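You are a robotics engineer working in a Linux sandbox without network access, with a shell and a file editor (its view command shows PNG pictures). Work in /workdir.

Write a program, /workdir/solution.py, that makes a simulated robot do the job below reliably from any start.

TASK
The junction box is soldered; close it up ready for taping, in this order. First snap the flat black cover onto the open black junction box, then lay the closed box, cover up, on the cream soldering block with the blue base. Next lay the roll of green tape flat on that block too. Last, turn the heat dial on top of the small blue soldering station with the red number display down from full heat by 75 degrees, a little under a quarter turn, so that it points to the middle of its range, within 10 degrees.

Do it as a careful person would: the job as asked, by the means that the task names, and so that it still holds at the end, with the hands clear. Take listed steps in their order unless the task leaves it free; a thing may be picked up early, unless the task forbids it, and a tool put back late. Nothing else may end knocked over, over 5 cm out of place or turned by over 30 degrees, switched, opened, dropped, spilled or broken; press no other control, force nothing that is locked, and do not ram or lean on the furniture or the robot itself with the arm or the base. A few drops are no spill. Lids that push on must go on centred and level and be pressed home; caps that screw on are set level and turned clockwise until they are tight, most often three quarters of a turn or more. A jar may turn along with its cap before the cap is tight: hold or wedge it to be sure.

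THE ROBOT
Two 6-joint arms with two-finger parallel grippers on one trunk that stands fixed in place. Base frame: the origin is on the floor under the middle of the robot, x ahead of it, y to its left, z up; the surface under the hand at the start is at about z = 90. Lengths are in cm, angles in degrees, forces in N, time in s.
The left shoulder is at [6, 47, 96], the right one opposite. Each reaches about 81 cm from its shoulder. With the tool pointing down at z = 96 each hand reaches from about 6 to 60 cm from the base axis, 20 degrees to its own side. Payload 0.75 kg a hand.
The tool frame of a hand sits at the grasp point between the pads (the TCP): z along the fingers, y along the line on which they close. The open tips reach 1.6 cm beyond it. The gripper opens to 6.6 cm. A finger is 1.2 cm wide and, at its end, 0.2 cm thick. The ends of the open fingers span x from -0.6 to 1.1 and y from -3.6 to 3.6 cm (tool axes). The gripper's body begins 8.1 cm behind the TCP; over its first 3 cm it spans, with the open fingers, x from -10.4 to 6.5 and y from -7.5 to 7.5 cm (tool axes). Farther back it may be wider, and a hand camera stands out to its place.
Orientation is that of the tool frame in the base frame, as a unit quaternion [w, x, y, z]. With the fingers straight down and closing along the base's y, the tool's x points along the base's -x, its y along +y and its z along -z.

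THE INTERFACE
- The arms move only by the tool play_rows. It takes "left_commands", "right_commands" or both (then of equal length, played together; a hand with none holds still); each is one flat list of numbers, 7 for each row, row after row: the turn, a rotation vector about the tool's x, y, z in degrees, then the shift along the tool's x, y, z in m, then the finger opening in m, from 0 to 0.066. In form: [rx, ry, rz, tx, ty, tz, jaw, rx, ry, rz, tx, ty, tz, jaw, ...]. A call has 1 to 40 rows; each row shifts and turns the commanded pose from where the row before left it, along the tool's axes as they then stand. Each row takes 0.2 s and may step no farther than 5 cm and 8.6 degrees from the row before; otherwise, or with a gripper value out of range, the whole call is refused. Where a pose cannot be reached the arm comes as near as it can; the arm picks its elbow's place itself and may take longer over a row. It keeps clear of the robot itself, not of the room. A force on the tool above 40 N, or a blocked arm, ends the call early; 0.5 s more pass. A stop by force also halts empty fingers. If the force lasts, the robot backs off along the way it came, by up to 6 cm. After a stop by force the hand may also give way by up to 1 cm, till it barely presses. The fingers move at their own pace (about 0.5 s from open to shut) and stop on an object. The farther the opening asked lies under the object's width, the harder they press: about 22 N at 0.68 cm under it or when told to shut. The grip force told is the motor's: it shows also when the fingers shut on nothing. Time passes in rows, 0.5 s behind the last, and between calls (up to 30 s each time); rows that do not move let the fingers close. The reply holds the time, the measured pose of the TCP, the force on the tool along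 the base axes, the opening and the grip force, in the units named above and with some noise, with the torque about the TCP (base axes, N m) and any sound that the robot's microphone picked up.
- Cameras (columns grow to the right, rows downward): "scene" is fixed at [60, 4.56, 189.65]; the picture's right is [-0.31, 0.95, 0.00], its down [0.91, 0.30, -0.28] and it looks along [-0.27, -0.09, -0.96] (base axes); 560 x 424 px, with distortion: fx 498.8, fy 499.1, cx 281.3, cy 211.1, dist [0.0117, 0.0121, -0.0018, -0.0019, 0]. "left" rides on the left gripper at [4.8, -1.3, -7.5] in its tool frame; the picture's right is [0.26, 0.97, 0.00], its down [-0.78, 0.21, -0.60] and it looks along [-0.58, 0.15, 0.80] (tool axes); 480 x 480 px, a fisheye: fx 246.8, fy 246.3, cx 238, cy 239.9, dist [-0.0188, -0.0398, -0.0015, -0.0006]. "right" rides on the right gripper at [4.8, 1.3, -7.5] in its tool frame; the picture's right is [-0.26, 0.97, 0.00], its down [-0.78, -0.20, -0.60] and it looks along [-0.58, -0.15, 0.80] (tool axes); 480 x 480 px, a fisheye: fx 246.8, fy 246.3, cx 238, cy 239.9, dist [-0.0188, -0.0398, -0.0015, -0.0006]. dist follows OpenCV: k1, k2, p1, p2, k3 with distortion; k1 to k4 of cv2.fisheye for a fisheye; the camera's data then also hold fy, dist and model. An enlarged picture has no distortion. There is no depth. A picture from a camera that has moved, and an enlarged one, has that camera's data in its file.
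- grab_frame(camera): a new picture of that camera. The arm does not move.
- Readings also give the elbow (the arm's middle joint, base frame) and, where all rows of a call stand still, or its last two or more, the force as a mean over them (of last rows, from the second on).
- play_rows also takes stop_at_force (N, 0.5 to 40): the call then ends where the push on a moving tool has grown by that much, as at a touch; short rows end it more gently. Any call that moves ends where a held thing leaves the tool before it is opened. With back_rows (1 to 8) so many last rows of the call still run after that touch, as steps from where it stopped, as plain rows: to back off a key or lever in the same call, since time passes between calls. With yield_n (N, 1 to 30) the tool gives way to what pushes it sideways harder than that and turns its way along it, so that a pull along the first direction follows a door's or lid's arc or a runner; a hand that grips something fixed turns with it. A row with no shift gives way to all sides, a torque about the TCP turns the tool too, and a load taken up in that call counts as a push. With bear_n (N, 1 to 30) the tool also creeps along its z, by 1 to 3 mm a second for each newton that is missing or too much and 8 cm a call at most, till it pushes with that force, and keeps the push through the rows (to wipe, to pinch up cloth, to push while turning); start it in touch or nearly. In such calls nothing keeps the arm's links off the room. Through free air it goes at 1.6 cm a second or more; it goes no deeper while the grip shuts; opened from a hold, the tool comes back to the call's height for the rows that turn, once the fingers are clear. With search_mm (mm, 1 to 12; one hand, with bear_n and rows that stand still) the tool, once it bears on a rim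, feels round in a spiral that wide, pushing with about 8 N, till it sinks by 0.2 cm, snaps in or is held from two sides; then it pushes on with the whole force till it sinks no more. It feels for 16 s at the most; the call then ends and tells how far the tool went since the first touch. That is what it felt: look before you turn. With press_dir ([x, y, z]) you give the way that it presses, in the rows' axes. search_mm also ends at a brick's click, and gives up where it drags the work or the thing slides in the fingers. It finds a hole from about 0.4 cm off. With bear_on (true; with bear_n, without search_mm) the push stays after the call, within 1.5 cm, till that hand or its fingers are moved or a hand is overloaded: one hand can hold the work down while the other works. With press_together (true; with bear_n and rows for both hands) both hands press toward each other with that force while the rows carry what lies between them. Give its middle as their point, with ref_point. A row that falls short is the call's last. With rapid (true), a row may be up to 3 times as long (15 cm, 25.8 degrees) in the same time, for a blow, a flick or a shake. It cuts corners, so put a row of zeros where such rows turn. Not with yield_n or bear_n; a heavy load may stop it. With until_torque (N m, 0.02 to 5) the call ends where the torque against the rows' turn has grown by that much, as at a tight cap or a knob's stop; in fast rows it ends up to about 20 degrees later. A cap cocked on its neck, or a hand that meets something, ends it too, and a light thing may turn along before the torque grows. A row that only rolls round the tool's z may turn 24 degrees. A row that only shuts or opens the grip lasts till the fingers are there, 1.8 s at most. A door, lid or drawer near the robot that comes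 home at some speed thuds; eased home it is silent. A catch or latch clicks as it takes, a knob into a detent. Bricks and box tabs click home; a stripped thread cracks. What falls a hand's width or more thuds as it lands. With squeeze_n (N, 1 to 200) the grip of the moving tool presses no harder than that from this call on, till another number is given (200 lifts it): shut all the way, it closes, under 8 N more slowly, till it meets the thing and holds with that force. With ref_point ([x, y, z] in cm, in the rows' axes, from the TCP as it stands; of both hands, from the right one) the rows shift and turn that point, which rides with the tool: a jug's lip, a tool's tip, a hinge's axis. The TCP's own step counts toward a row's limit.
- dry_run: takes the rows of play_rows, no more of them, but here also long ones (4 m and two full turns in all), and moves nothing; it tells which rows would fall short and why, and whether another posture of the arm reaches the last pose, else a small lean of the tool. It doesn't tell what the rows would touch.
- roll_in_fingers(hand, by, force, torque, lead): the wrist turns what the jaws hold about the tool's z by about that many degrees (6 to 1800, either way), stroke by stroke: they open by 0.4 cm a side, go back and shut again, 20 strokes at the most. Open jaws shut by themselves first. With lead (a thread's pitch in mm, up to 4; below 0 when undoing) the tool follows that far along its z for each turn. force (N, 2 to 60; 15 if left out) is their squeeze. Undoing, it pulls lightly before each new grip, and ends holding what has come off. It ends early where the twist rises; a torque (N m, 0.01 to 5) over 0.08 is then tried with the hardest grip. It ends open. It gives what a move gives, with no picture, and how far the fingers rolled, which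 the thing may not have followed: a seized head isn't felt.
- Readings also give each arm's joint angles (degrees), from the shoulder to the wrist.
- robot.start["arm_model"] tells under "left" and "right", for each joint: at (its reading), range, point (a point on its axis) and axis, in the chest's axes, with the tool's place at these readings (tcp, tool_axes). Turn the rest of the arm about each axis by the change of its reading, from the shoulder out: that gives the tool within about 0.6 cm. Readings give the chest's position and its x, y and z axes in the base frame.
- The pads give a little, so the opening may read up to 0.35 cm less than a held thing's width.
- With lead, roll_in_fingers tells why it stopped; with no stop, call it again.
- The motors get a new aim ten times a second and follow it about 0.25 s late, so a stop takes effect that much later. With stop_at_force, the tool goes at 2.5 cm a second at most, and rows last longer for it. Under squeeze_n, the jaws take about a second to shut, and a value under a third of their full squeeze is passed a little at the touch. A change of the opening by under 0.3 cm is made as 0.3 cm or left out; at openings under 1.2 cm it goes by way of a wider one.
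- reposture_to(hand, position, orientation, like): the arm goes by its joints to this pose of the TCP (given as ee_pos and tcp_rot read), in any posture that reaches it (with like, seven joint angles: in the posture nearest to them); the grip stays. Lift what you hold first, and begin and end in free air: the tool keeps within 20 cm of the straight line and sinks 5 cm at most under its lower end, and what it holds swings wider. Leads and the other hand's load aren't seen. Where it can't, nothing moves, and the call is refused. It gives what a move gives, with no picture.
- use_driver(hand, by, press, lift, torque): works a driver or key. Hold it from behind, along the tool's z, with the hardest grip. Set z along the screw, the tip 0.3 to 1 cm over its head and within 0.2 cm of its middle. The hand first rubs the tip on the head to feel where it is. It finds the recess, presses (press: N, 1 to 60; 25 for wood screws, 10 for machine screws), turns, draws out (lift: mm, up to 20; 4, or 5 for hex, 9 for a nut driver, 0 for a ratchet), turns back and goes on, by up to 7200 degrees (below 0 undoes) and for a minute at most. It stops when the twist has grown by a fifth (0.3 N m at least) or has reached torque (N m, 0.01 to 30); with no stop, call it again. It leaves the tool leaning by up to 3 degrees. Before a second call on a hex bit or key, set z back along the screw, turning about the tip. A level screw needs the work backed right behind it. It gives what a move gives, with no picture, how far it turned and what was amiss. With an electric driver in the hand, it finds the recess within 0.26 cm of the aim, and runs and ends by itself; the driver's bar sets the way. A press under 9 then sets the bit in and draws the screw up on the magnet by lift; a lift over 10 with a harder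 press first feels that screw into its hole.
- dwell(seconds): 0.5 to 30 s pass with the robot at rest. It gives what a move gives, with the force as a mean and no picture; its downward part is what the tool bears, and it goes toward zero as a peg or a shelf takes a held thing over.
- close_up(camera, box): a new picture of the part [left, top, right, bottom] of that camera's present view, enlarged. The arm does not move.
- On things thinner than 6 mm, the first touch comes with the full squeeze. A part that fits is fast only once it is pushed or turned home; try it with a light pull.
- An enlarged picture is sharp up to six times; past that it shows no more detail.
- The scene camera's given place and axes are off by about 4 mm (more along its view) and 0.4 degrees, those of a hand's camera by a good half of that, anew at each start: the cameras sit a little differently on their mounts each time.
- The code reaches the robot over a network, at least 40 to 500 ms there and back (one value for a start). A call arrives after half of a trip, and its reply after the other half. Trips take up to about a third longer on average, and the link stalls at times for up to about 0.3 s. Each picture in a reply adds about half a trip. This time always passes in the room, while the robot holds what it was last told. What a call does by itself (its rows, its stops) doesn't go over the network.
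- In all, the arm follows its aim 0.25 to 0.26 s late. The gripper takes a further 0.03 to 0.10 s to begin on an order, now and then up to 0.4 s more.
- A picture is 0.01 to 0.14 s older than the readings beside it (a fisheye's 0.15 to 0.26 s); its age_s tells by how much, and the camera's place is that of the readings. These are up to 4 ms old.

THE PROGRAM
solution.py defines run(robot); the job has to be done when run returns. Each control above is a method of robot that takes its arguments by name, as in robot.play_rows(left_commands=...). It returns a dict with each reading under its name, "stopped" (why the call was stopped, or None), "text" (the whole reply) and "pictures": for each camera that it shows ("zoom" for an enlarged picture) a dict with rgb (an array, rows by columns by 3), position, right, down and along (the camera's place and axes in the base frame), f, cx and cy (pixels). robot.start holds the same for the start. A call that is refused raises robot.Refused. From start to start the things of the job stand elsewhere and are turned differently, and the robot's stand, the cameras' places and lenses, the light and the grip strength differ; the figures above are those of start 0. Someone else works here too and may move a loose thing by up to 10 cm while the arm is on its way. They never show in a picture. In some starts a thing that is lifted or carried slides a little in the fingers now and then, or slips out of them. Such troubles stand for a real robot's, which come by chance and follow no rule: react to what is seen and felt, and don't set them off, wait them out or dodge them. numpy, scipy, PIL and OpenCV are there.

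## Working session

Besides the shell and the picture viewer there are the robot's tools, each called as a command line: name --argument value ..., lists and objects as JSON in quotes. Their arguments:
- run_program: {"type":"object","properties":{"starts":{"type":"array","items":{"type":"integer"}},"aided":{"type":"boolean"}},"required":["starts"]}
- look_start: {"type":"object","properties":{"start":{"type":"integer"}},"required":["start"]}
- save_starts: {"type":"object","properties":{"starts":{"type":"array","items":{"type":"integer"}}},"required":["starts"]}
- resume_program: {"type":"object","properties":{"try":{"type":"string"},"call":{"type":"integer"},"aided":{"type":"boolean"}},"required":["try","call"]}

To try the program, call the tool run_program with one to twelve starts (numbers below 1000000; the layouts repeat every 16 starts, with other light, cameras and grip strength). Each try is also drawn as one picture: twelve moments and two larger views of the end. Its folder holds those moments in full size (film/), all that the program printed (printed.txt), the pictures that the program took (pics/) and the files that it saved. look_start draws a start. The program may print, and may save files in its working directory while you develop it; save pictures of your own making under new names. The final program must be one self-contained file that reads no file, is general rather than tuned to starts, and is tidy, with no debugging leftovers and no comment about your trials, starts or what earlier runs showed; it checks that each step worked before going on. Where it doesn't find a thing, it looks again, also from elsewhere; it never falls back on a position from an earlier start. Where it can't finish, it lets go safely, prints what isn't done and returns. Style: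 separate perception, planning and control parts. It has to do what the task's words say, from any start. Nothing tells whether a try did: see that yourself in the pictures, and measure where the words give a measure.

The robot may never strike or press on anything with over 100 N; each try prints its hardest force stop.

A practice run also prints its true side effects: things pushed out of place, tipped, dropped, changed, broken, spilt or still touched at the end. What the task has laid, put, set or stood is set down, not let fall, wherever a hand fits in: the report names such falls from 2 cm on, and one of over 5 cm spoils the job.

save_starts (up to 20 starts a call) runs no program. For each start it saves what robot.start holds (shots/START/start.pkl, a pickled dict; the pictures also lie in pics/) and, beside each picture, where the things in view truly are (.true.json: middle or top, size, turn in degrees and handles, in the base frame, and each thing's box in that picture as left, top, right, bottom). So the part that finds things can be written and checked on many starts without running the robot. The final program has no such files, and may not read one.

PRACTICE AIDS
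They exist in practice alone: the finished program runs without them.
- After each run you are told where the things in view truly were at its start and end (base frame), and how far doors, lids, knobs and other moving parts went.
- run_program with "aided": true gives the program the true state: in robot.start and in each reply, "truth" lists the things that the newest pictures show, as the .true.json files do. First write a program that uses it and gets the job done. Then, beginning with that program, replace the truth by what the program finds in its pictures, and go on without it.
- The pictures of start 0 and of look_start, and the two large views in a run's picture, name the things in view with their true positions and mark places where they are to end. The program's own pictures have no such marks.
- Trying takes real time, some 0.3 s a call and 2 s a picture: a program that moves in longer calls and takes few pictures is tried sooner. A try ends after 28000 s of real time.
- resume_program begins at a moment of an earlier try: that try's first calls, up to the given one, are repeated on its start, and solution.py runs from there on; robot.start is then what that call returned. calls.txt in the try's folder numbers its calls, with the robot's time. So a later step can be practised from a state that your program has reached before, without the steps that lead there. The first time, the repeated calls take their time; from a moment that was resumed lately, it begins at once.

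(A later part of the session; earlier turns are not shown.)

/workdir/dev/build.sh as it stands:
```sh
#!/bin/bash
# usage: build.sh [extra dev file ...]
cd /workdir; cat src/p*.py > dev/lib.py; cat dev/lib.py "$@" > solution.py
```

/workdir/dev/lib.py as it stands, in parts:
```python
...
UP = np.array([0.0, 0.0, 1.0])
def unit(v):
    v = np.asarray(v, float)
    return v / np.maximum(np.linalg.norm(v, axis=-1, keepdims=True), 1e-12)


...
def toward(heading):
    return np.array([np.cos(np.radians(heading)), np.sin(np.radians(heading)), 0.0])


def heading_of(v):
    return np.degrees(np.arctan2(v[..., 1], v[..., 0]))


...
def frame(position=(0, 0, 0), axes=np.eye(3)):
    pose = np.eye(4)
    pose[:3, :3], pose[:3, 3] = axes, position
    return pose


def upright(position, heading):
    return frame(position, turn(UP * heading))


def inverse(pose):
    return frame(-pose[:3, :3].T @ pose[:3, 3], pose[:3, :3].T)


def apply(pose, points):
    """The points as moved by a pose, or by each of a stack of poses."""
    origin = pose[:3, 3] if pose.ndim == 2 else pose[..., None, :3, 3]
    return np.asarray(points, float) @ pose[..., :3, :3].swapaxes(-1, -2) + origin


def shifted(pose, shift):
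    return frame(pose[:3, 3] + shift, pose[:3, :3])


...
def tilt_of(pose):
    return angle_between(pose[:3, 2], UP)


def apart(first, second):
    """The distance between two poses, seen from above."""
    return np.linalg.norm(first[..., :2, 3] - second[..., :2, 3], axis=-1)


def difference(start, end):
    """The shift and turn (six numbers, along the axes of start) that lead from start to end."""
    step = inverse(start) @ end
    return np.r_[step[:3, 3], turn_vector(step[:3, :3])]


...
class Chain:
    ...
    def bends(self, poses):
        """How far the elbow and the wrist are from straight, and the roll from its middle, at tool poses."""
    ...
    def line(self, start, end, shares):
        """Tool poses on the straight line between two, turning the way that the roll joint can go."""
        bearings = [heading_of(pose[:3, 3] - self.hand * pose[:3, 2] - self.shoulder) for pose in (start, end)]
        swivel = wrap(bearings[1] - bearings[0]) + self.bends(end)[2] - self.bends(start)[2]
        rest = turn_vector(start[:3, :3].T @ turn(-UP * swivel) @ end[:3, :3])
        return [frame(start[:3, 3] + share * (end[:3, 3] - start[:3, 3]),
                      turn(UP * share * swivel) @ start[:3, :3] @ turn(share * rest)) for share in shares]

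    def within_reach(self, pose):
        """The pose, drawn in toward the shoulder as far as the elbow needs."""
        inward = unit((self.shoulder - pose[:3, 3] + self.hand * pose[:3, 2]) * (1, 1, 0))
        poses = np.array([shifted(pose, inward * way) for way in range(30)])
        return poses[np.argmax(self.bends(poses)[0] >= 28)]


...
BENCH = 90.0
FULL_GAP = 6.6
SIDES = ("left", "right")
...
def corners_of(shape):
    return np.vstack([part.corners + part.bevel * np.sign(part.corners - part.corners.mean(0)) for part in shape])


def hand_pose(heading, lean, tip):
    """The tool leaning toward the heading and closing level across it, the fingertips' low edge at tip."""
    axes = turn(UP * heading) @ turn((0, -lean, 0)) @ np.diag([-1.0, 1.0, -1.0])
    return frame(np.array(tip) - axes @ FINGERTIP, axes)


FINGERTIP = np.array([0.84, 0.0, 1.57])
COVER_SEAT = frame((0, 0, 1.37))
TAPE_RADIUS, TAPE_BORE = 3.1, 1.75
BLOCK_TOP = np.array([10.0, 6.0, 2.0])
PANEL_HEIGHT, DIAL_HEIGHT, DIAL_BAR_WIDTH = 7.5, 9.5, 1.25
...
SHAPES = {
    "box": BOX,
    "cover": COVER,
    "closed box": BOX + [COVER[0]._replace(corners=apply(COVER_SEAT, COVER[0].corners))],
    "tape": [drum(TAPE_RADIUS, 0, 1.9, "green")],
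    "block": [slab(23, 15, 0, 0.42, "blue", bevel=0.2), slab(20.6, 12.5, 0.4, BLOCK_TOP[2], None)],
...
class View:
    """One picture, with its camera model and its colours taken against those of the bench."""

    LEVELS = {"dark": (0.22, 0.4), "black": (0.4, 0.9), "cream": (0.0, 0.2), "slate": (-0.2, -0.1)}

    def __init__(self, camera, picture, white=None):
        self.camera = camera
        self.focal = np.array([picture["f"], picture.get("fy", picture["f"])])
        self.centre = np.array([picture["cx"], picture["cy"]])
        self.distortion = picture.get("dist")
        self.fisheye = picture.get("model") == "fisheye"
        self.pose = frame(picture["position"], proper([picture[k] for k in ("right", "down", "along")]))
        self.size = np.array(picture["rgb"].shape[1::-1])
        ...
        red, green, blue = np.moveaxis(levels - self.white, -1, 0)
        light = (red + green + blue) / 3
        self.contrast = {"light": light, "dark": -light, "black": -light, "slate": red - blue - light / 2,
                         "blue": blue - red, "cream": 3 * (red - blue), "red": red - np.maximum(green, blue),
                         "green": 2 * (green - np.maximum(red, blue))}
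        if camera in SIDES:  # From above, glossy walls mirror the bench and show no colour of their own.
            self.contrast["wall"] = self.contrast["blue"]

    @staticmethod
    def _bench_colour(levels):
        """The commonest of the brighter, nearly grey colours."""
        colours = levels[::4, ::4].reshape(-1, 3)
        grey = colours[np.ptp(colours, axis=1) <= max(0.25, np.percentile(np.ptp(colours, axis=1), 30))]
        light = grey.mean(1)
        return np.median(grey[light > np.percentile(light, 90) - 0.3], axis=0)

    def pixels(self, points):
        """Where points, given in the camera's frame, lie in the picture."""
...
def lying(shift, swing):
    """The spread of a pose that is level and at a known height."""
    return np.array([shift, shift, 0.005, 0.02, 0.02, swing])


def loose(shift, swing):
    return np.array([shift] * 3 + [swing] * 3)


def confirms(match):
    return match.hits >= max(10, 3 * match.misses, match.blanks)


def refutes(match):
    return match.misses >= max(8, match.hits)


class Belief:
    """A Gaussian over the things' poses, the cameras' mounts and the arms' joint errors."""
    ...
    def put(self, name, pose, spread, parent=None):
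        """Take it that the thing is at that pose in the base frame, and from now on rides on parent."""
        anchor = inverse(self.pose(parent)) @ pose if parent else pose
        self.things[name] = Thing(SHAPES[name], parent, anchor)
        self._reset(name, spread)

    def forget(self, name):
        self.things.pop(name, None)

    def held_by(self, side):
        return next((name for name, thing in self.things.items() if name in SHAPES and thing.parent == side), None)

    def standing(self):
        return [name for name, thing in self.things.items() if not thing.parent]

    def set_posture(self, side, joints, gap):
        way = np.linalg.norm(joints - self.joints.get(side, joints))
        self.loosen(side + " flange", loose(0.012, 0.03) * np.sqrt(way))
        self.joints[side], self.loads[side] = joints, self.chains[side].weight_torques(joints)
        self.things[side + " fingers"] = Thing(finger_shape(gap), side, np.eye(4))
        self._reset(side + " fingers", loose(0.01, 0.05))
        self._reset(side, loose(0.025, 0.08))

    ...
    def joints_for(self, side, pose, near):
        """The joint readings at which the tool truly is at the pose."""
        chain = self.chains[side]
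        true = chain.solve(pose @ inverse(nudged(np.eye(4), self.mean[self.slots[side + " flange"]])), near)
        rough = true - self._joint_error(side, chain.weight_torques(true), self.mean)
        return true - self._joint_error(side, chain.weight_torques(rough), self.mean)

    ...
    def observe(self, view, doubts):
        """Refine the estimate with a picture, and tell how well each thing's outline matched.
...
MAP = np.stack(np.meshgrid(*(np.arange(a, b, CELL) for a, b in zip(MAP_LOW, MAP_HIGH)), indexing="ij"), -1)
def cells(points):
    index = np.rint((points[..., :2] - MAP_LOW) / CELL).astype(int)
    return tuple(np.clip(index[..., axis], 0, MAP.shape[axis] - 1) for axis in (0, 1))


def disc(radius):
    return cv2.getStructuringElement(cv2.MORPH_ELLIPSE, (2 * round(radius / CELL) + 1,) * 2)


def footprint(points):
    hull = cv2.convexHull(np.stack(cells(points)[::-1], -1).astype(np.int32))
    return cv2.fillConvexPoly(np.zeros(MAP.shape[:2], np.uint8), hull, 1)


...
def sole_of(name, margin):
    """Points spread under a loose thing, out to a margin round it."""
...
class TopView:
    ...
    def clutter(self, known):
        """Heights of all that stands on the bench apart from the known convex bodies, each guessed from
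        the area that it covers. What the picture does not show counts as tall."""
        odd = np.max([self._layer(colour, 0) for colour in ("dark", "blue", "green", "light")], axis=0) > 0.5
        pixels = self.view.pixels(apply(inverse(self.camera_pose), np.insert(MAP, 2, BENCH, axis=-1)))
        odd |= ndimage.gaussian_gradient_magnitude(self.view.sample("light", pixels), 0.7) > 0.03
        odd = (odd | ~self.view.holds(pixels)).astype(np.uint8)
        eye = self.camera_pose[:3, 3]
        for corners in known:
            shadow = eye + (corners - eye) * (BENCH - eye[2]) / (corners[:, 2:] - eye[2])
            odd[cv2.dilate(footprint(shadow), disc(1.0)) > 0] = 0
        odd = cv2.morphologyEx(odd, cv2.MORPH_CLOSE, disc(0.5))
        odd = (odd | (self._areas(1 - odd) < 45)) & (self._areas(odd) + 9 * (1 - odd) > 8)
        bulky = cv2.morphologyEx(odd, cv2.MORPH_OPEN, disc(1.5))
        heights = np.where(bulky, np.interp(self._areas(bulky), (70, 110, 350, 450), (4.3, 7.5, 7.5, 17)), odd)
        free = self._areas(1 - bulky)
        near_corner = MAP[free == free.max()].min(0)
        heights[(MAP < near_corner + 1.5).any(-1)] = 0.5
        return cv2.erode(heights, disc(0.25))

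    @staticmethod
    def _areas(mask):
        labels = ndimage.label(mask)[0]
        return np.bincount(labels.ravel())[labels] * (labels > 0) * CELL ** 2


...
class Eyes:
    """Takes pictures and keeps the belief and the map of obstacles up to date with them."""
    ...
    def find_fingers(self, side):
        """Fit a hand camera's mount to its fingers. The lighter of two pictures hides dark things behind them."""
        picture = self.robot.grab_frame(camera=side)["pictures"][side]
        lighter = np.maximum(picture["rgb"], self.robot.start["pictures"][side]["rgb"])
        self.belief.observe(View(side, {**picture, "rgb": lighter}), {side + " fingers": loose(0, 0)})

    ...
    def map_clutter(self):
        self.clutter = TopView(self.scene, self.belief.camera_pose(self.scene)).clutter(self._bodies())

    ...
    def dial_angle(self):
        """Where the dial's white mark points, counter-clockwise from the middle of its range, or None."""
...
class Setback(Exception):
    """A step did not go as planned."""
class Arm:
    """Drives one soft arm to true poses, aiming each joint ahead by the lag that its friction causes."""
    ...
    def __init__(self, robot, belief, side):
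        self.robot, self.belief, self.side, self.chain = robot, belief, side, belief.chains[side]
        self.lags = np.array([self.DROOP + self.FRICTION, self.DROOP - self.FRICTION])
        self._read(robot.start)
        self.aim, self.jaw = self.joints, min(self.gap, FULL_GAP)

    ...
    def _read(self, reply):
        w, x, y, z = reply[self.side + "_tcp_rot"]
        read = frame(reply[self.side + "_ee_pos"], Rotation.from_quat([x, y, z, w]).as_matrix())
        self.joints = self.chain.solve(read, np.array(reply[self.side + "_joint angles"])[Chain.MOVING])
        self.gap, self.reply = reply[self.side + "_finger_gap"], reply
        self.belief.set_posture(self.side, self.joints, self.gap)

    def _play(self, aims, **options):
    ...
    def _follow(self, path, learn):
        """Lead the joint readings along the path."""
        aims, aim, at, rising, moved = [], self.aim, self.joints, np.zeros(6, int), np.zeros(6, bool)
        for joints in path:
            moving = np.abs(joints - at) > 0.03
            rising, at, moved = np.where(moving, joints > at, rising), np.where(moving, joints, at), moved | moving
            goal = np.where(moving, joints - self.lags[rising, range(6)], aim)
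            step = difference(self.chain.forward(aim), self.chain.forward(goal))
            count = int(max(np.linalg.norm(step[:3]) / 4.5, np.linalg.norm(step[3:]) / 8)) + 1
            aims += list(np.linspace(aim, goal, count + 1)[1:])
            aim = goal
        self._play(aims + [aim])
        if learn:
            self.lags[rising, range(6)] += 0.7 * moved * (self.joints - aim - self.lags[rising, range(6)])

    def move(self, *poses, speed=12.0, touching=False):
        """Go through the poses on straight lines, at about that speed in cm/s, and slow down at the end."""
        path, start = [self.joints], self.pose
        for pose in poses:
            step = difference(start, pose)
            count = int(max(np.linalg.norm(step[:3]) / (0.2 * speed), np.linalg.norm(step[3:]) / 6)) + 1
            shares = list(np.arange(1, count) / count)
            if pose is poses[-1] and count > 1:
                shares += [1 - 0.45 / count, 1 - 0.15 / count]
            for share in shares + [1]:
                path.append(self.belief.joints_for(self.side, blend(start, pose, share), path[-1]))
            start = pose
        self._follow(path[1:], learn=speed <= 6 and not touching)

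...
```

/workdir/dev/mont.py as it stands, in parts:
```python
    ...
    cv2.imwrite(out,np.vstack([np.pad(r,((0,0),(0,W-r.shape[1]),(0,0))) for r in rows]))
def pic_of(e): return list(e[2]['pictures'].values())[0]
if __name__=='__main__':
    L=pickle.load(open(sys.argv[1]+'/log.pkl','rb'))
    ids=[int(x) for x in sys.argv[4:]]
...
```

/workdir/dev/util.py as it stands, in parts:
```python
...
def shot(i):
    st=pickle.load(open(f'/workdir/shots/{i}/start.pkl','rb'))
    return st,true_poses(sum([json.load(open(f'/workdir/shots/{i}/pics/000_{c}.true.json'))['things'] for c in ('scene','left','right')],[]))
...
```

View /workdir/view/a.png

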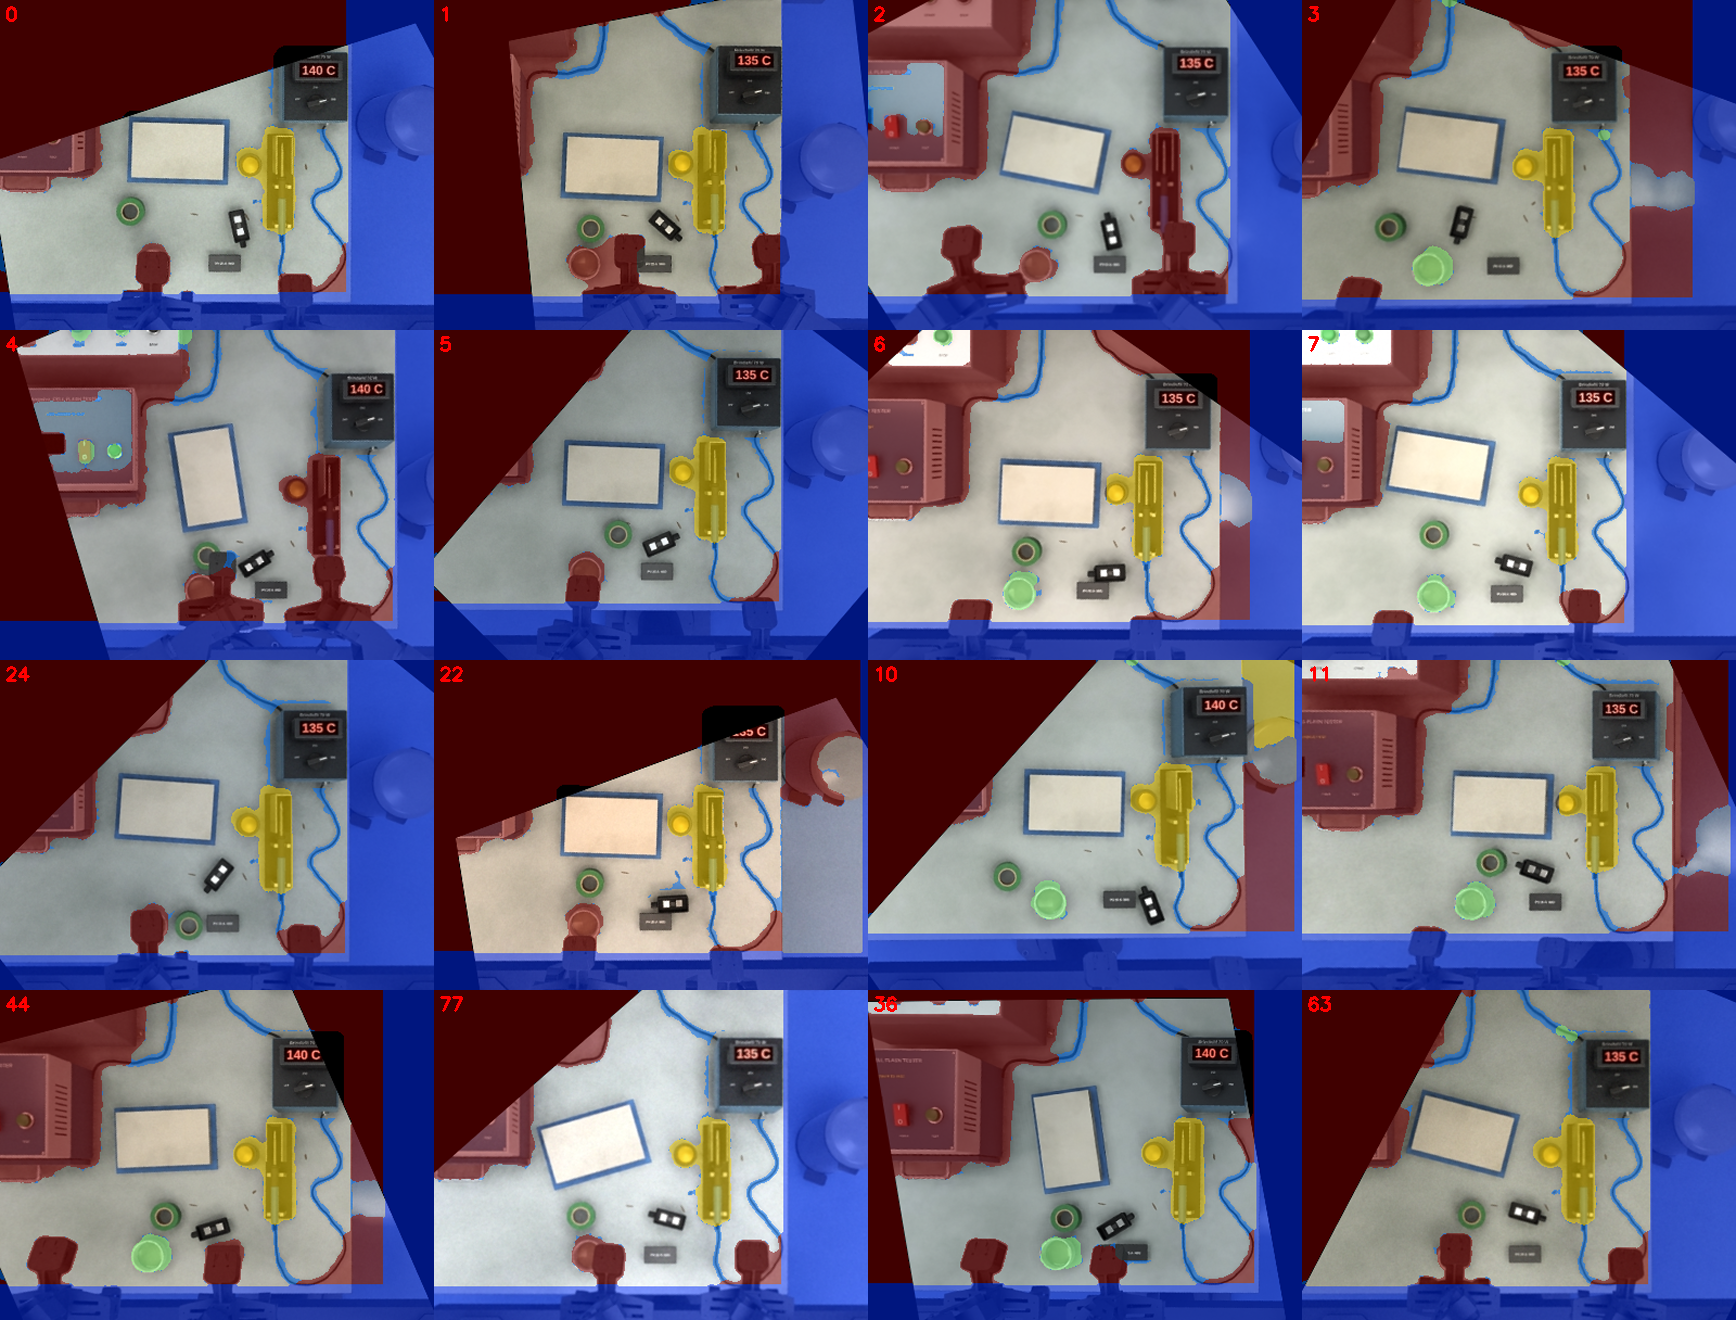

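```bash
cd /workdir && python3 - <<'EOF'
s=open('src/p5_top.py').read()
a=s.index("        heights = np.where(bulky"); b=s.index("    @staticmethod\n    def _areas")
s=s[:a]+'''        free = self._areas(1 - bulky)
        bench = (MAP > np.percentile(MAP[free == free.max()], 1, axis=0) + 1).all(-1)
        heights = np.interp(self._areas(bulky & bench), (70, 110, 350, 450), (4.3, 7.5, 7.5, 17))
        return cv2.erode(np.where(bench, np.where(bulky, heights, odd), 0.5), disc(0.25))

'''+s[b:]
open('src/p5_top.py','w').write(s)
s=open('src/p3_view.py').read()
s=s.replace('''    LEVELS = {"dark": (0.22, 0.4), "black": (0.4, 0.9), "cream": (0.0, 0.2), "slate": (-0.2, -0.1)}
''','''    LEVELS = {"dark": (0.22, 0.4), "black": (0.4, 0.9), "blue": (0.1, 0.3), "cream": (0.0, 0.2),
              "slate": (-0.2, -0.1)}
''')
open('src/p3_view.py','w').write(s)
EOF
cat > src/p7_plan.py <<'EOF'
# ======================================================================================
# Planning. Costs add up; 1 is a slight drawback, UNFIT rules a choice out.
# ======================================================================================

UNFIT = 1000.0
REGRASP_COST = 6.0
CRUISE_HEIGHT = 18.0
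HOVER = 1.8

# pose: of the tool in the thing's frame. width: what the shut fingers then read.
Grasp = namedtuple("Grasp", "pose opening width cost")
Places = namedtuple("Places", "poses costs")
Transfer = namedtuple("Transfer", "cost side grasp place")


@cache
def grasps_of(name):
    leans = (-8, 0, 10, 18, 26, 33, 40, 47)
    if name == "tape":
        wall = TAPE_RADIUS - TAPE_BORE
        return [Grasp(upright((0, 0, 0), heading) @ hand_pose(0, lean, (0.025 * lean - 0.5, -side * (TAPE_BORE + wall / 2 + 0.1), 0.5)),
                      wall + 1.2, wall, (lean / 25) ** 2)
                for heading, side, lean in product(range(0, 360, 30), (1, -1), leans[1:-1])]
    width, height = {"cover": (3.85, 0.08), "box": (3.6, 0.45), "closed box": (3.75, 0.6)}[name]
    return [Grasp(hand_pose(heading, lean, (along, 0, height)), width + room, width,
                  ((lean - 12) / 30) ** 2 + along ** 2 + 3 * (1.4 - room))
            for heading, lean, along, room in product((0, 180), leans, (0, 1, -1, 2, -2), (1.4, 0.8))]


def hand_points(opening):
    """Points round the fingers and the body of a hand, and the cost of each cm that they reach into a thing."""
    sections = [(1.57, -0.12, 0.84, 0.18), (0.8, -0.4, 1.0, 0.55), (0.0, -0.7, 1.15, 0.9),
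                (-1.4, -1.2, 1.4, 1.55), (-4.0, -2.2, 2.8, 3.0)]
    fingers = [[(x, side * (opening / 2 + y + margin), z) for z, low, high, y in sections
                for x in (low - margin, high) for side in (1, -1)] for margin in (0.1, 0.7)]
    body = [(x, side * y, z) for side in (1, -1) for x, y, z in
            [(6.8, 2.5, -7.0), (3.2, 5.0, -7.3), (3.2, 8.3, -7.3), (-3.0, 8.3, -7.3), (3.2, 9.5, -8.0),
             (-6.0, 3.0, -7.3), (-11.0, 3.0, -7.3), (4.0, 4.5, -14.0), (4.0, 4.5, -21.0)]]
    parts = (*fingers, body)
    return np.vstack(parts), np.repeat((8.0, 0.7, 3.0), [len(part) for part in parts])


def intrusion(ground, points):
    """How deep, up to 1 cm, the points lie in what stands on the bench."""
    return np.clip(ground[cells(points)] - np.maximum(points[..., 2] - BENCH, 0), 0, 1)


def posture_costs(chain, poses):
    elbow, wrist, roll = chain.bends(poses)
    return ((np.maximum(50 - elbow, 0) / 11) ** 2 + (np.maximum(38 - wrist, 0) / 10) ** 2 + (roll / 80) ** 2
            + UNFIT * ((elbow < 22) | (wrist < 17) | (wrist > 118) | (np.abs(roll) > 125)))


def grasp_costs(belief, ground, name, poses, grasps=None):
    """The cost of having hold of the thing, by hand, pose of the thing and grasp."""
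    grasps = grasps or grasps_of(name)
    costs = np.zeros((len(SIDES), len(poses), len(grasps)))
    for index, grasp in enumerate(grasps):
        tools = poses @ grasp.pose
        raised = frame(UP * 2.5) @ tools
        points, weights = hand_points(grasp.opening)
        costs[:, :, index] = [posture_costs(belief.chains[side], raised) for side in SIDES]
        costs[:, :, index] += intrusion(ground, apply(tools, points)) @ weights + grasp.cost / 2
    return costs


def crowding(ground, name, poses):
    """The cost of laying the thing at each of the poses, from what stands under it or close by."""
    under, near = (intrusion(ground, apply(poses, sole_of(name, margin) + UP * 0.3)).max(-1) for margin in (0.5, 1.4))
    return UNFIT * (under > 0) + 3 * near


def places_from(poses, costs):
    return Places(poses[costs < max(UNFIT, costs.min() + 1)], costs[costs < max(UNFIT, costs.min() + 1)])


def seats_on(box_poses):
    """Both ways round of the cover on each box."""
    seats = np.array([COVER_SEAT, COVER_SEAT @ upright((0, 0, 0), 180)])
    poses = (box_poses.reshape(-1, 1, 4, 4) @ seats).reshape(-1, 4, 4)
    return Places(poses, np.zeros(len(poses)))


def bench_places(ground, name, near):
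    """Free places on the bench round a pose."""
    poses = np.array([upright((near[0, 3] + x, near[1, 3] + y, BENCH), heading_of(near[:3, 0]) + heading)
                      for x, y, heading in product(range(-12, 13, 3), range(-21, 22, 3), range(0, 360, 30))])
    return places_from(poses, crowding(ground, name, poses) + 0.08 * apart(poses, near))


def block_places(belief, ground, name):
    """Places well inside the block's top: the tape's toward the nearer end, the box's clear of that."""
    block = belief.pose("block")
    ends = apply(block, [(5.2, 0, 0), (-5.2, 0, 0)])
    sign = 1 - 2 * np.argmin(np.min([np.linalg.norm(ends - c.shoulder, axis=1) for c in belief.chains.values()], 0))
    local = np.array([upright((x, y, BLOCK_TOP[2]), heading) for x, y, heading in
                      product(np.arange(-6, 6.1, 1), np.arange(-2, 2.1, 1), range(0, 360, 15))])
    sole = apply(local, sole_of(name, 0.0))[..., :2]
    margin = (BLOCK_TOP[:2] - np.abs(sole)).min((1, 2))
    costs = UNFIT * (margin < 0.5) + 2 * np.maximum(1.6 - margin, 0) + crowding(ground, name, block @ local)
    if name != "tape":
        room = np.linalg.norm(sole - (5.2 * sign, 0), axis=-1).min(1) - TAPE_RADIUS
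        costs += 4 * np.clip(1.8 - room, 0, 5)
    return places_from(block @ local, costs + 0.1 * apart(local, np.eye(4)))


def best_transfer(belief, ground, name, places, ground_there=None):
    """The cheapest way to take the thing from where it lies to one of the places with a single grasp."""
    costs = (grasp_costs(belief, ground, name, belief.pose(name)[None]) + places.costs[:, None]
             + grasp_costs(belief, ground if ground_there is None else ground_there, name, places.poses))
    side, place, grasp = np.unravel_index(np.argmin(costs), costs.shape)
    return Transfer(costs.min(), SIDES[side], grasps_of(name)[grasp], places.poses[place])


def onward_costs(belief, ground, name, poses, places):
    """For each pose, the cost of taking the thing from there to the best of the places."""
    ending = (grasp_costs(belief, ground, name, places.poses) + places.costs[:, None]).min(1, keepdims=True)
    return (grasp_costs(belief, ground, name, poses) + ending).min((0, 2))


def plan_transfer(belief, ground, name, places):
    """The next transfer of the thing: to one of the places, or first to a better spot on the bench."""
    direct = best_transfer(belief, ground, name, places)
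    if direct.cost < 2 * REGRASP_COST:
        return direct
    stops = bench_places(ground, name, belief.pose(name))
    costs = stops.costs + REGRASP_COST + onward_costs(belief, ground, name, stops.poses, places)
    return min(direct, best_transfer(belief, ground, name, Places(stops.poses, costs)), key=lambda t: t.cost)


def plan_closing(belief, eyes):
    """The next thing to move and how: the cover onto the box, or first the box to a better spot."""
    box, bare = belief.pose("box"), eyes.ground("box", "cover")
    on_block = block_places(belief, bare, "closed box")
    direct = best_transfer(belief, eyes.ground("cover"), "cover", seats_on(box), bare)
    stops = bench_places(eyes.ground("box"), "box", box)
    poses = np.concatenate([box[None], stops.poses])
    covering = (grasp_costs(belief, eyes.ground("cover", "box"), "cover", belief.pose("cover")[None])
                + grasp_costs(belief, bare, "cover", seats_on(stops.poses).poses)).min((0, 2)).reshape(-1, 2).min(1)
    onward = onward_costs(belief, bare, "closed box", poses, on_block)
    cramped = np.maximum(9 - apart(stops.poses, belief.pose("cover")), 0) * 3
    costs = stops.costs + REGRASP_COST + covering + onward[1:] + cramped
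    aside = best_transfer(belief, eyes.ground("box"), "box", Places(stops.poses, costs))
    later = min(onward[0], onward.min() + 2 * REGRASP_COST)
    return ("cover", direct) if direct.cost + later <= aside.cost else ("box", aside)


def plan_carry(chain, ground, name, held, start, end):
    """Tool poses on a low, clear way from start to end for a thing held at that pose in the tool's frame."""
    points, weights = hand_points(4.0)
    sole = apply(held, sole_of(name, 0.8) - UP * 1.2)
    points, weights = np.vstack([points, sole]), np.r_[weights, np.full(len(sole), 4.0)]
    across = unit(np.cross(UP, end[:3, 3] - start[:3, 3]))
    lowest = max(start[2, 3], end[2, 3])

    def way(rise, detour):
        first, last = (shifted(pose, UP * (lowest + rise - pose[2, 3])) for pose in (start, end))
        return [first, *(shifted(pose, across * detour) for pose in chain.line(first, last, (0.3, 0.7))), last]

    def cost(choice):
        stops = way(*choice)
        poses = np.array([p for a, b in zip(stops, stops[1:]) for p in chain.line(a, b, np.linspace(0, 1, 9))])
        return ((intrusion(ground, apply(poses, points)) @ weights).max() + posture_costs(chain, poses).max()
                + 1.5 * choice[0] + 0.1 * abs(choice[1]))

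    return way(*min(product((0, 0.8, 1.6, 2.6, 4), (0, 2, -2, 4, -4, 7, -7, 10, -10)), key=cost)) + [end]


def overhead(chain, pose):
    """A pose high over the given one, from which the hand travels clear of everything on the bench."""
    return chain.within_reach(shifted(pose, UP * max(BENCH + CRUISE_HEIGHT - pose[2, 3], 0)))


def parking_pose(chain):
    """A pose beside the bench, out of the scene camera's way."""
    return hand_pose(0, 0, (chain.shoulder[0] + 15, 0.85 * chain.shoulder[1], BENCH + 26))


def lookouts(chain):
    """Poses from which a hand camera looks over the bench."""
    headings = -np.sign(chain.shoulder[1]) * np.array([55, 30, 10])
    return [hand_pose(h, 25, chain.shoulder * (1, 1, 0) + 54 * toward(h) + UP * (BENCH + 19)) for h in headings]


def plan_dial(belief):
    """The hand for the dial, and its axes for pushing the dial's bar with shut fingertips."""
    station = belief.pose("station")

    def cost(choice):
        side, heading, lean = choice
        tools = np.array([station @ hand_pose(heading, lean, (1.5, -1, DIAL_HEIGHT + rise)) for rise in (-1, 1.5)])
        return posture_costs(belief.chains[side], tools).max() + ((heading - 45) / 15) ** 2 + (lean / 40) ** 2

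    side, heading, lean = min(product(SIDES, range(20, 56, 5), range(30, 66, 2)), key=cost)
    return side, hand_pose(heading, lean, (0, 0, 0))


def dial_touch(station, hand, angle, radius):
    """The tool's pose when its fingertips touch the right face of the dial's bar, at that angle of the dial
    and that far along the bar. hand is the tool's pose in the station's axes, its tips at the origin."""
    tips = apply(hand, list(product((-0.12, 0.84), (-0.18, 0.18), (1.57,))))
    leading = tips[np.argmax(tips @ toward(angle + 90))] * (1, 1, 0)
    touch = radius * toward(angle) - DIAL_BAR_WIDTH / 2 * toward(angle + 90)
    return station @ shifted(hand, touch - leading + UP * (PANEL_HEIGHT + 0.95))


EOF
python3 - <<'EOF'
s=open('/workdir/src/p8_control.py').read().lstrip('\n')
a=s.index("    def move(self")
s=s[:a]+'''    def move(self, *poses, speed=15.0, touching=False):
        """Go through the poses on straight lines, at about that speed in cm/s, and slow down at the end."""
        path, start = [self.joints], self.pose
        for index, pose in enumerate(poses, 1):
            step = difference(start, pose)
            count = int(max(np.linalg.norm(step[:3]) / (0.2 * speed), np.linalg.norm(step[3:]) / 6)) + 1
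            easing = [count - 0.45, count - 0.15] if index == len(poses) and count > 1 else []
            for between in self.chain.line(start, pose, np.r_[1:count, easing, count] / count):
                path.append(self.belief.joints_for(self.side, between, path[-1]))
            start = pose
        self._follow(path[1:], learn=speed <= 6 and not touching)

    def settle(self, pose, across=0.08, height=0.15, tries=6):
        """Go to the pose and correct until the tool is that near to it."""
        for _ in range(tries):
            error = self.pose[:3, 3] - pose[:3, 3]
            if (np.linalg.norm(error[:2]) < across and abs(error[2]) < height
                    and np.linalg.norm(difference(pose, self.pose)[3:]) < 1.5):
                return
            self.move(pose, speed=4)

    def grip(self, jaw):
        self.jaw = jaw
        self._play([self.aim] * 2)

    def press(self, force):
        """From a touch, bear straight down with that force. The joints' give is allowed for, so that the
        tool does not push sideways."""
        torques = self.chain.torques(self.joints, -UP * force)
        goal = self.rest - self.lags.mean(0) + torques / self.STIFFNESS
        self._play(list(np.linspace(self.aim, goal, 5)[1:]) + [goal])


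'''
s=s.replace("        self._play(aims + [aim])\n","        self._play(aims + [aim])\n        self.rest = self.joints\n")
s=s.replace("self.aim, self.jaw = self.joints, min(self.gap, FULL_GAP)","self.aim, self.rest, self.jaw = self.joints, self.joints, FULL_GAP")
s=s.replace("        self._read(robot.start)\n","        self.sounds = \"\"\n        self._read(robot.start)\n")
s=s.replace("        self.belief.set_posture(","        self.sounds += str(reply.get(\"heard\", \"\"))\n        self.belief.set_posture(")
open('/workdir/src/p8_control.py','w').write(s)
EOF
cat > src/p9_job.py <<'EOF'
class Hand:
    """One arm's skills, each guided and checked by the hand's camera."""

    def __init__(self, arm, eyes):
        self.arm, self.eyes, self.belief = arm, eyes, eyes.belief
        self.grasp = None

    @property
    def load(self):
        return self.belief.held_by(self.arm.side)

    def look(self, *names):
        """Take a picture, and return those of the things that are not about where they are thought to be."""
        view = self.eyes.view(self.arm.side)
        for shift, swing in ((0.04, 0.6), (0.25, 4), (0.7, 12)):
            doubts = {name: loose(shift, swing) if name == self.load else lying(min(shift, 0.25), min(swing, 4))
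                      for name in names}
            matches = self.belief.observe(view, doubts)
            amiss = [name for name in names if not confirms(matches[name])]
            if not amiss:
                break
        return amiss + [name for name in self.belief.standing() if name not in names and refutes(matches[name])]

    def expect(self, *names):
        amiss = [name for name in self.look(*names) if name in names]
        if amiss:
            raise Setback(f"the {amiss[0]} is not where it should be")

    def travel(self, pose):
        chain = self.arm.chain
        self.arm.move(overhead(chain, self.arm.pose), overhead(chain, pose), chain.within_reach(pose), speed=20)

    def rise(self, height):
        self.arm.move(self.arm.chain.within_reach(shifted(self.arm.pose, UP * height)), speed=6)

    def park(self):
        pose = parking_pose(self.arm.chain)
        if np.linalg.norm(self.arm.pose[:3, 3] - pose[:3, 3]) > 5:
            self.rise(3)
            self.travel(pose)

    def holding_at(self, place, height=0.0):
        """The tool's pose with which the load is that high over the place."""
        return shifted(place @ inverse(self.belief.pose(self.load)) @ self.arm.pose, UP * height)

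    def pick(self, name, grasp):
        def above(height):
            return shifted(self.belief.pose(name) @ grasp.pose, UP * height)

        clear = corners_of(SHAPES[name])[:, 2].max() - apply(grasp.pose, FINGERTIP)[2]
        self.arm.jaw, self.grasp = grasp.opening, grasp
        self.travel(above(8))
        self.expect(name)
        self.arm.move(self.arm.chain.within_reach(above(3)), speed=6)
        self.expect(name)
        self.arm.settle(above(clear + 0.6), across=0.12, height=0.4)
        self.arm.move(above(0.1), speed=3)
        self.expect(name)
        self.arm.settle(above(0), across=0.15, height=min(0.2 * clear, 0.25))
        if np.linalg.norm(self.arm.pose[:3, 3] - above(0)[:3, 3]) > 0.6:
            raise Setback(f"the fingers did not get round the {name}")
        self.arm.grip(0.0)
        if abs(self.arm.gap - grasp.width) > 0.45:
            raise Setback(f"the fingers shut to {self.arm.gap} cm, which does not fit the {name}")
        self.belief.put(name, self.belief.pose(name), loose(0.15, 3), self.arm.side)
        self.arm.move(shifted(self.arm.pose, UP * HOVER), speed=4)
        self.expect(name)

    def carry(self, place):
        """Bring the load to just over the place."""
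        held = inverse(self.arm.pose) @ self.belief.pose(self.load)
        self.arm.move(*plan_carry(self.arm.chain, self.eyes.ground(), self.load, held, self.arm.pose,
                                  self.holding_at(place, HOVER)), speed=9)

    def best_place(self, places, ground):
        """The best of the places for the load as it is held now, and its cost."""
        grasp = self.grasp._replace(pose=inverse(self.belief.pose(self.load)) @ self.arm.pose)
        costs = grasp_costs(self.belief, ground, self.load, places.poses, [grasp])[SIDES.index(self.arm.side), :, 0]
        best = np.argmin(costs + places.costs)
        return places.poses[best], costs[best] + places.costs[best]

    def lower(self, place, across=0.2):
        """Lower the load onto the place, until what is under it stops the hand."""
        self.arm.settle(self.holding_at(place, 0.7), across, height=0.3)
        for depth in (0.2, 0.5, 0.8):
            goal = self.holding_at(place, -depth)
            self.arm.move(goal, speed=2, touching=True)
            if self.arm.pose[2, 3] - goal[2, 3] > 0.12 and self.belief.pose(self.load)[2, 3] < place[2, 3] + 0.25:
                return

    def let_go(self):
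        name = self.load
        if name:
            self.belief.put(name, self.belief.pose(name), loose(0.2, 3))
        self.arm.grip(min(max(self.grasp.opening, self.arm.gap + 0.6), FULL_GAP))
        self.grasp = None


# ======================================================================================
# The job
# ======================================================================================


class Job:
    ROUNDS = 16
    DIAL_TOLERANCE = 4.0

    def __init__(self, robot):
        self.belief = Belief(robot.start)
        self.eyes = Eyes(robot, self.belief)
        self.hands = {side: Hand(Arm(robot, self.belief, side), self.eyes) for side in SIDES}
        self.troubles = (Setback, robot.Refused)
        self.closed = False
        self.steps = [("snap the cover onto the box", lambda: self.closed, self.close_box),
                      ("lay the closed box on the block", lambda: self.on_block("closed box"),
                       lambda: self.lay_on_block("closed box")),
                      ("lay the tape on the block", lambda: self.on_block("tape"), lambda: self.lay_on_block("tape")),
                      ("turn the dial to the middle", self.dial_is_set, self.turn_dial)]

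    def run(self):
        """Do the first step that the pictures do not show done, until none is left. Return what is left."""
        for side, hand in self.hands.items():
            hand.park()
            self.eyes.find_fingers(side)
        left = self.steps
        for _ in range(self.ROUNDS):
            try:
                self.stand_back()
                self.survey()
                left = self.steps[next((i for i, (_, done, _) in enumerate(self.steps) if not done()), len(self.steps)):]
                if not left:
                    break
                left[0][2]()
            except self.troubles as trouble:
                print(f"Setback: {trouble}")
        self.stand_back()
        return [title for title, _, _ in left]

    def stand_back(self):
        for hand in self.hands.values():
            if hand.load and hand.arm.gap < hand.grasp.width - 0.6:
                self.belief.forget(hand.load)
            if hand.load:
                self.lay_aside(hand)
            elif hand.grasp:
                hand.let_go()
            hand.park()

    def survey(self):
        names = ["block", "station", "tape"] + (["closed box"] if self.closed else ["box", "cover"])
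        missing = self.eyes.survey(names)
        self.eyes.map_clutter()
        if missing:
            raise Setback(f"the {missing[0]} is not to be seen")

    def on_block(self, name):
        pose = inverse(self.belief.pose("block")) @ self.belief.pose(name)
        return ((np.abs(apply(pose, sole_of(name, 0.0))[:, :2]) < BLOCK_TOP[:2] + 0.2).all()
                and abs(pose[2, 3] - BLOCK_TOP[2]) < 0.6 and tilt_of(pose) < 8)

    def dial_is_set(self):
        angle = self.eyes.dial_angle()
        return angle is not None and abs(angle) <= self.DIAL_TOLERANCE + 1

    def lay(self, hand, place):
        hand.carry(place)
        hand.expect(hand.load)
        hand.lower(place)
        hand.let_go()

    def lay_aside(self, hand):
        ground = self.eyes.ground()
        place = hand.best_place(bench_places(ground, hand.load, self.belief.pose(hand.load)), ground)[0]
        hand.carry(place)
        hand.lower(place)
        hand.let_go()

    def close_box(self):
        name, plan = plan_closing(self.belief, self.eyes)
        hand = self.hands[plan.side]
        hand.pick(name, plan.grasp)
        if name == "box":
            self.lay(hand, plan.place)
            return
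        seat = inverse(self.belief.pose("box")) @ plan.place
        hand.carry(plan.place)
        for _ in range(4):
            hand.expect("cover", "box")
            hand.arm.settle(hand.holding_at(self.belief.pose("box") @ seat, 0.9), across=0.15, height=0.3)
            hand.expect("cover", "box")
            hand.lower(self.belief.pose("box") @ seat, across=0.07)
            hand.arm.sounds = ""
            for force in (12, 18, 24, 30):
                hand.arm.press(force)
                if "snap" in hand.arm.sounds:
                    hand.arm.press(0)
                    self.closed = True
                    self.belief.put("closed box", self.belief.pose("box"), lying(0.4, 3))
                    hand.let_go()
                    self.belief.forget("box"), self.belief.forget("cover")
                    return
            hand.arm.press(0)
            hand.rise(1.2)
        raise Setback("the cover did not snap on")

    def lay_on_block(self, name):
        ground = self.eyes.ground(name)
        plan = plan_transfer(self.belief, ground, name, block_places(self.belief, ground, name))
        hand = self.hands[plan.side]
        hand.pick(name, plan.grasp)
        self.lay(hand, plan.place)

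    def turn_dial(self):
        side, posture = plan_dial(self.belief)
        hand, angle = self.hands[side], self.eyes.dial_angle()
        radius = 2.1 if angle < 0 else -1.5
        start = angle - np.degrees(0.7 / radius)

        def touch(angle, height=0.0):
            return shifted(dial_touch(self.belief.pose("station"), posture, angle, radius), UP * height)

        hand.arm.jaw = FULL_GAP
        hand.travel(shifted(touch(start, 6), -8 * unit(touch(start)[:3, 2] * (1, 1, 0))))
        hand.expect("station")
        hand.arm.jaw = 0.0
        hand.arm.move(touch(start, 3), speed=6)
        hand.expect("station")
        hand.arm.settle(touch(start, 1.6), across=0.2, height=0.4)
        hand.arm.settle(touch(start), across=0.2, height=0.25)
        for between in np.linspace(start, 0, int(abs(start) / 20) + 2)[1:]:
            hand.arm.move(touch(between), speed=2)
        hand.rise(2.5)


def run(robot):
    for title in Job(robot).run():
        print(f"Not done: {title}.")
EOF
cat > dev/rec.py <<'EOF'

import pickle, traceback, time
np.set_printoptions(precision=2, suppress=True, linewidth=200)
DBG = open('debug.txt', 'w')
class Rec:
    def __init__(s, robot):
        s._r = robot; s.start = robot.start; s.Refused = robot.Refused; s.log = [('start', {}, robot.start)]
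    def __getattr__(s, name):
        f = getattr(s._r, name)
        def g(**kw):
            r = f(**kw); s.log.append((name, kw, r))
            if r.get('heard') or r.get('stopped'): dbg('!!', r.get('heard'), r.get('stopped'))
            return r
        return g
    def save(s):
        for e in s.log:
            for p in e[2].get('pictures', {}).values():
                if p['rgb'].ndim == 3: p['rgb'] = cv2.imencode('.jpg', p['rgb'], [1, 96, cv2.IMWRITE_JPEG_SAMPLING_FACTOR, cv2.IMWRITE_JPEG_SAMPLING_FACTOR_444])[1].ravel()
        pickle.dump(s.log, open('log.pkl', 'wb')); pickle.dump(SNAPS, open('beliefs.pkl', 'wb'))
SNAPS = []
def dbg(*a): print(len(REC.log) - 1, *a, file=DBG, flush=True)
def fm(m): return ' '.join(f"{k.replace(' fingers','F')}:{v.hits}/{v.misses}/{v.blanks}" for k,v in m.items() if sum(v))
def pp(p): return f"({p[0,3]:.2f},{p[1,3]:.2f},{p[2,3]:.2f} h{heading_of(p[:3,0]):.0f} t{tilt_of(p):.0f})"
def hook(cls, name, after=None, before=None):
    f = cls[name] if isinstance(cls, dict) else getattr(cls, name)
    def g(*a, **k):
        c = before(*a, **k) if before else None
        r = f(*a, **k)
        if after: after(r, c, *a, **k)
        return r
    if isinstance(cls, dict): cls[name] = g
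    else: setattr(cls, name, g)
def _b(b, v, d):
    SNAPS.append((len(REC.log) - 1, b.mean.copy(), b.cov.copy(), dict(b.slots), {k: (t.parent, t.anchor) for k, t in b.things.items()}, d, v.white))
    return b.pose(v.camera) if v.camera in SIDES else None
hook(Belief, 'observe', before=_b, after=lambda r, c, b, v, d: dbg('  see', v.camera, list(d), fm(r), 'chi %.0f' % getattr(b, 'last_fit', [0] * 4)[3], difference(c, b.pose(v.camera)) if c is not None else '', ('held', b.mean[b.slots[b.held_by(v.camera)]]) if b.held_by(v.camera) else ''))
hook(Eyes, '_verify', lambda r, c, e, n, *a: dbg(' verify', n, r, '%.2f' % e.last_likeness, pp(e.belief.pose(n))))
hook(Eyes, 'dial_angle', lambda r, c, e: dbg('DIAL', r))
hook(Arm, 'move', lambda r, c, a, *p, **k: dbg('    mv', a.side[0], p[-1][:3, 3], 'err', a.pose[:3, 3] - p[-1][:3, 3], 'bend', np.round(a.chain.bends(a.pose)), 'F', a.reply[a.side + '_force'], a.gap))
hook(Arm, 'press', lambda r, c, a, f: dbg('    press', f, a.pose[:3, 3], a.reply[a.side + '_force']))
hook(Arm, 'grip', lambda r, c, a, f: dbg('    grip', f, a.gap))
def _pl(t): return f"cost {t.cost:.1f} {t.side} lean {180 - tilt_of(t.grasp.pose):.0f} tip {apply(t.grasp.pose, FINGERTIP)} open {t.grasp.opening:.1f} to {pp(t.place)}"
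hook(globals(), 'plan_closing', lambda r, c, *a: dbg('PLAN', r[0], _pl(r[1])))
hook(globals(), 'plan_transfer', lambda r, c, *a: dbg('PLAN', a[2], _pl(r)))
hook(globals(), 'plan_dial', lambda r, c, *a: dbg('PLAN dial', r[0], heading_of(r[1][:3, 2]), 180 - tilt_of(r[1])))
hook(globals(), 'plan_carry', lambda r, c, *a: dbg('  way', *[p[:3, 3] for p in r]))
hook(Setback, '__init__', lambda r, c, s, t: dbg('SETBACK', t))
_run = run
def run(robot):
    global REC
    REC = Rec(robot); t = time.process_time()
    try: globals().get('go', _run)(REC)
    except Exception: print(traceback.format_exc()[-700:]); dbg(traceback.format_exc())
    finally: REC.save(); dbg('cpu', time.process_time() - t)
EOF
cat >> dev/mont.py <<'EOF'
EOF
python3 - <<'EOF'
s=open('/workdir/dev/mont.py').read()
s=s.replace("def pic_of(e)","""def load(run):
    L=pickle.load(open(run+'/log.pkl','rb'))
    for e in L:
        for p in e[2].get('pictures',{}).values():
            if p['rgb'].ndim==1: p['rgb']=cv2.imdecode(p['rgb'],1)
    return L
def pic_of(e)""").replace("L=pickle.load(open(sys.argv[1]+'/log.pkl','rb'))","L=load(sys.argv[1])")
open('/workdir/dev/mont.py','w').write(s)
EOF
sed -i 's/ROUNDS = 16/ROUNDS = 9/' src/p9_job.py; dev/build.sh dev/rec.py; python3 -m pyflakes dev/lib.py 2>&1 | head
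cat > dev/t7.py <<'EOF'
from util import *
import lib
class R: pass
def pp(p): return f"({p[0,3]:.1f},{p[1,3]:.1f},{p[2,3]:.1f} h{heading_of(p[:3,0]):.0f})"
def pl(t): return f"{t.cost:.1f} {t.side[0]} lean {180 - tilt_of(t.grasp.pose):.0f} x {apply(t.grasp.pose, FINGERTIP)[0]:.0f} o {t.grasp.opening:.1f} {pp(t.place)}"
for i in range(16):
    st,tp=shot(i); r=R(); r.start=st; b=Belief(st); e=Eyes(r,b); t=time.time()
    for n in tp: b.put(n,tp[n],lying(0.1,1))
    d=tp['station'][:3,3]
    def box(c,s,h): e.clutter=np.maximum(e.clutter,footprint(d[:2]+c+np.array(list(product((-.5,.5),(-.5,.5))))*s)*h)
    box((-17.3,6.5),(22,7),7.5); box((-13.5,13.5),(5.5,5.5),7.5)
    T={x['name']:x for c in ('scene','left','right') for k in range(i,80,16) for x in json.load(open(f'shots/{k}/pics/000_{c}.true.json'))['things'] if 'centre' in x}
    box(T['flux dish']['centre'][:2]-d[:2],(7,7),4.3); box(T['cell tester']['centre'][:2]-d[:2],T['cell tester']['size'][1::-1],17)
    out=[]
    for _ in range(3):
        n,p=plan_closing(b,e); out.append(n+' '+pl(p))
        if n=='cover': break
        b.put('box',p.place,lying(.1,1))
    b.put('closed box',b.pose('box'),lying(.1,1)); b.forget('box'); b.forget('cover')
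    for n in ('closed box','tape'):
        for _ in range(3):
            g=e.ground(n); p=plan_transfer(b,g,n,block_places(b,g,n)); out.append(n[:4]+' '+pl(p)); b.put(n,p.place,lying(.1,1))
            if p.place[2,3]>91: break
    s,h=plan_dial(b); print(i,' | '.join(out),'| dial',round(heading_of(h[:3,2])),round(180-tilt_of(h)),np.round(b.chains[s].bends(dial_touch(tp['station'],h,0,2.1))),round(time.time()-t))
EOF
python3 dev/t7.py
```

```text
python3.13: No module named pyflakesTraceback (most recent call last):
  File "/workdir/dev/t7.py", line 13, in <module>
    box(T['flux dish']['centre'][:2]-d[:2],(7,7),4.3); box(T['cell tester']['centre'][:2]-d[:2],T['cell tester']['size'][1::-1],17)
                                                           ~^^^^^^^^^^^^^^^
KeyError: 'cell tester'
```

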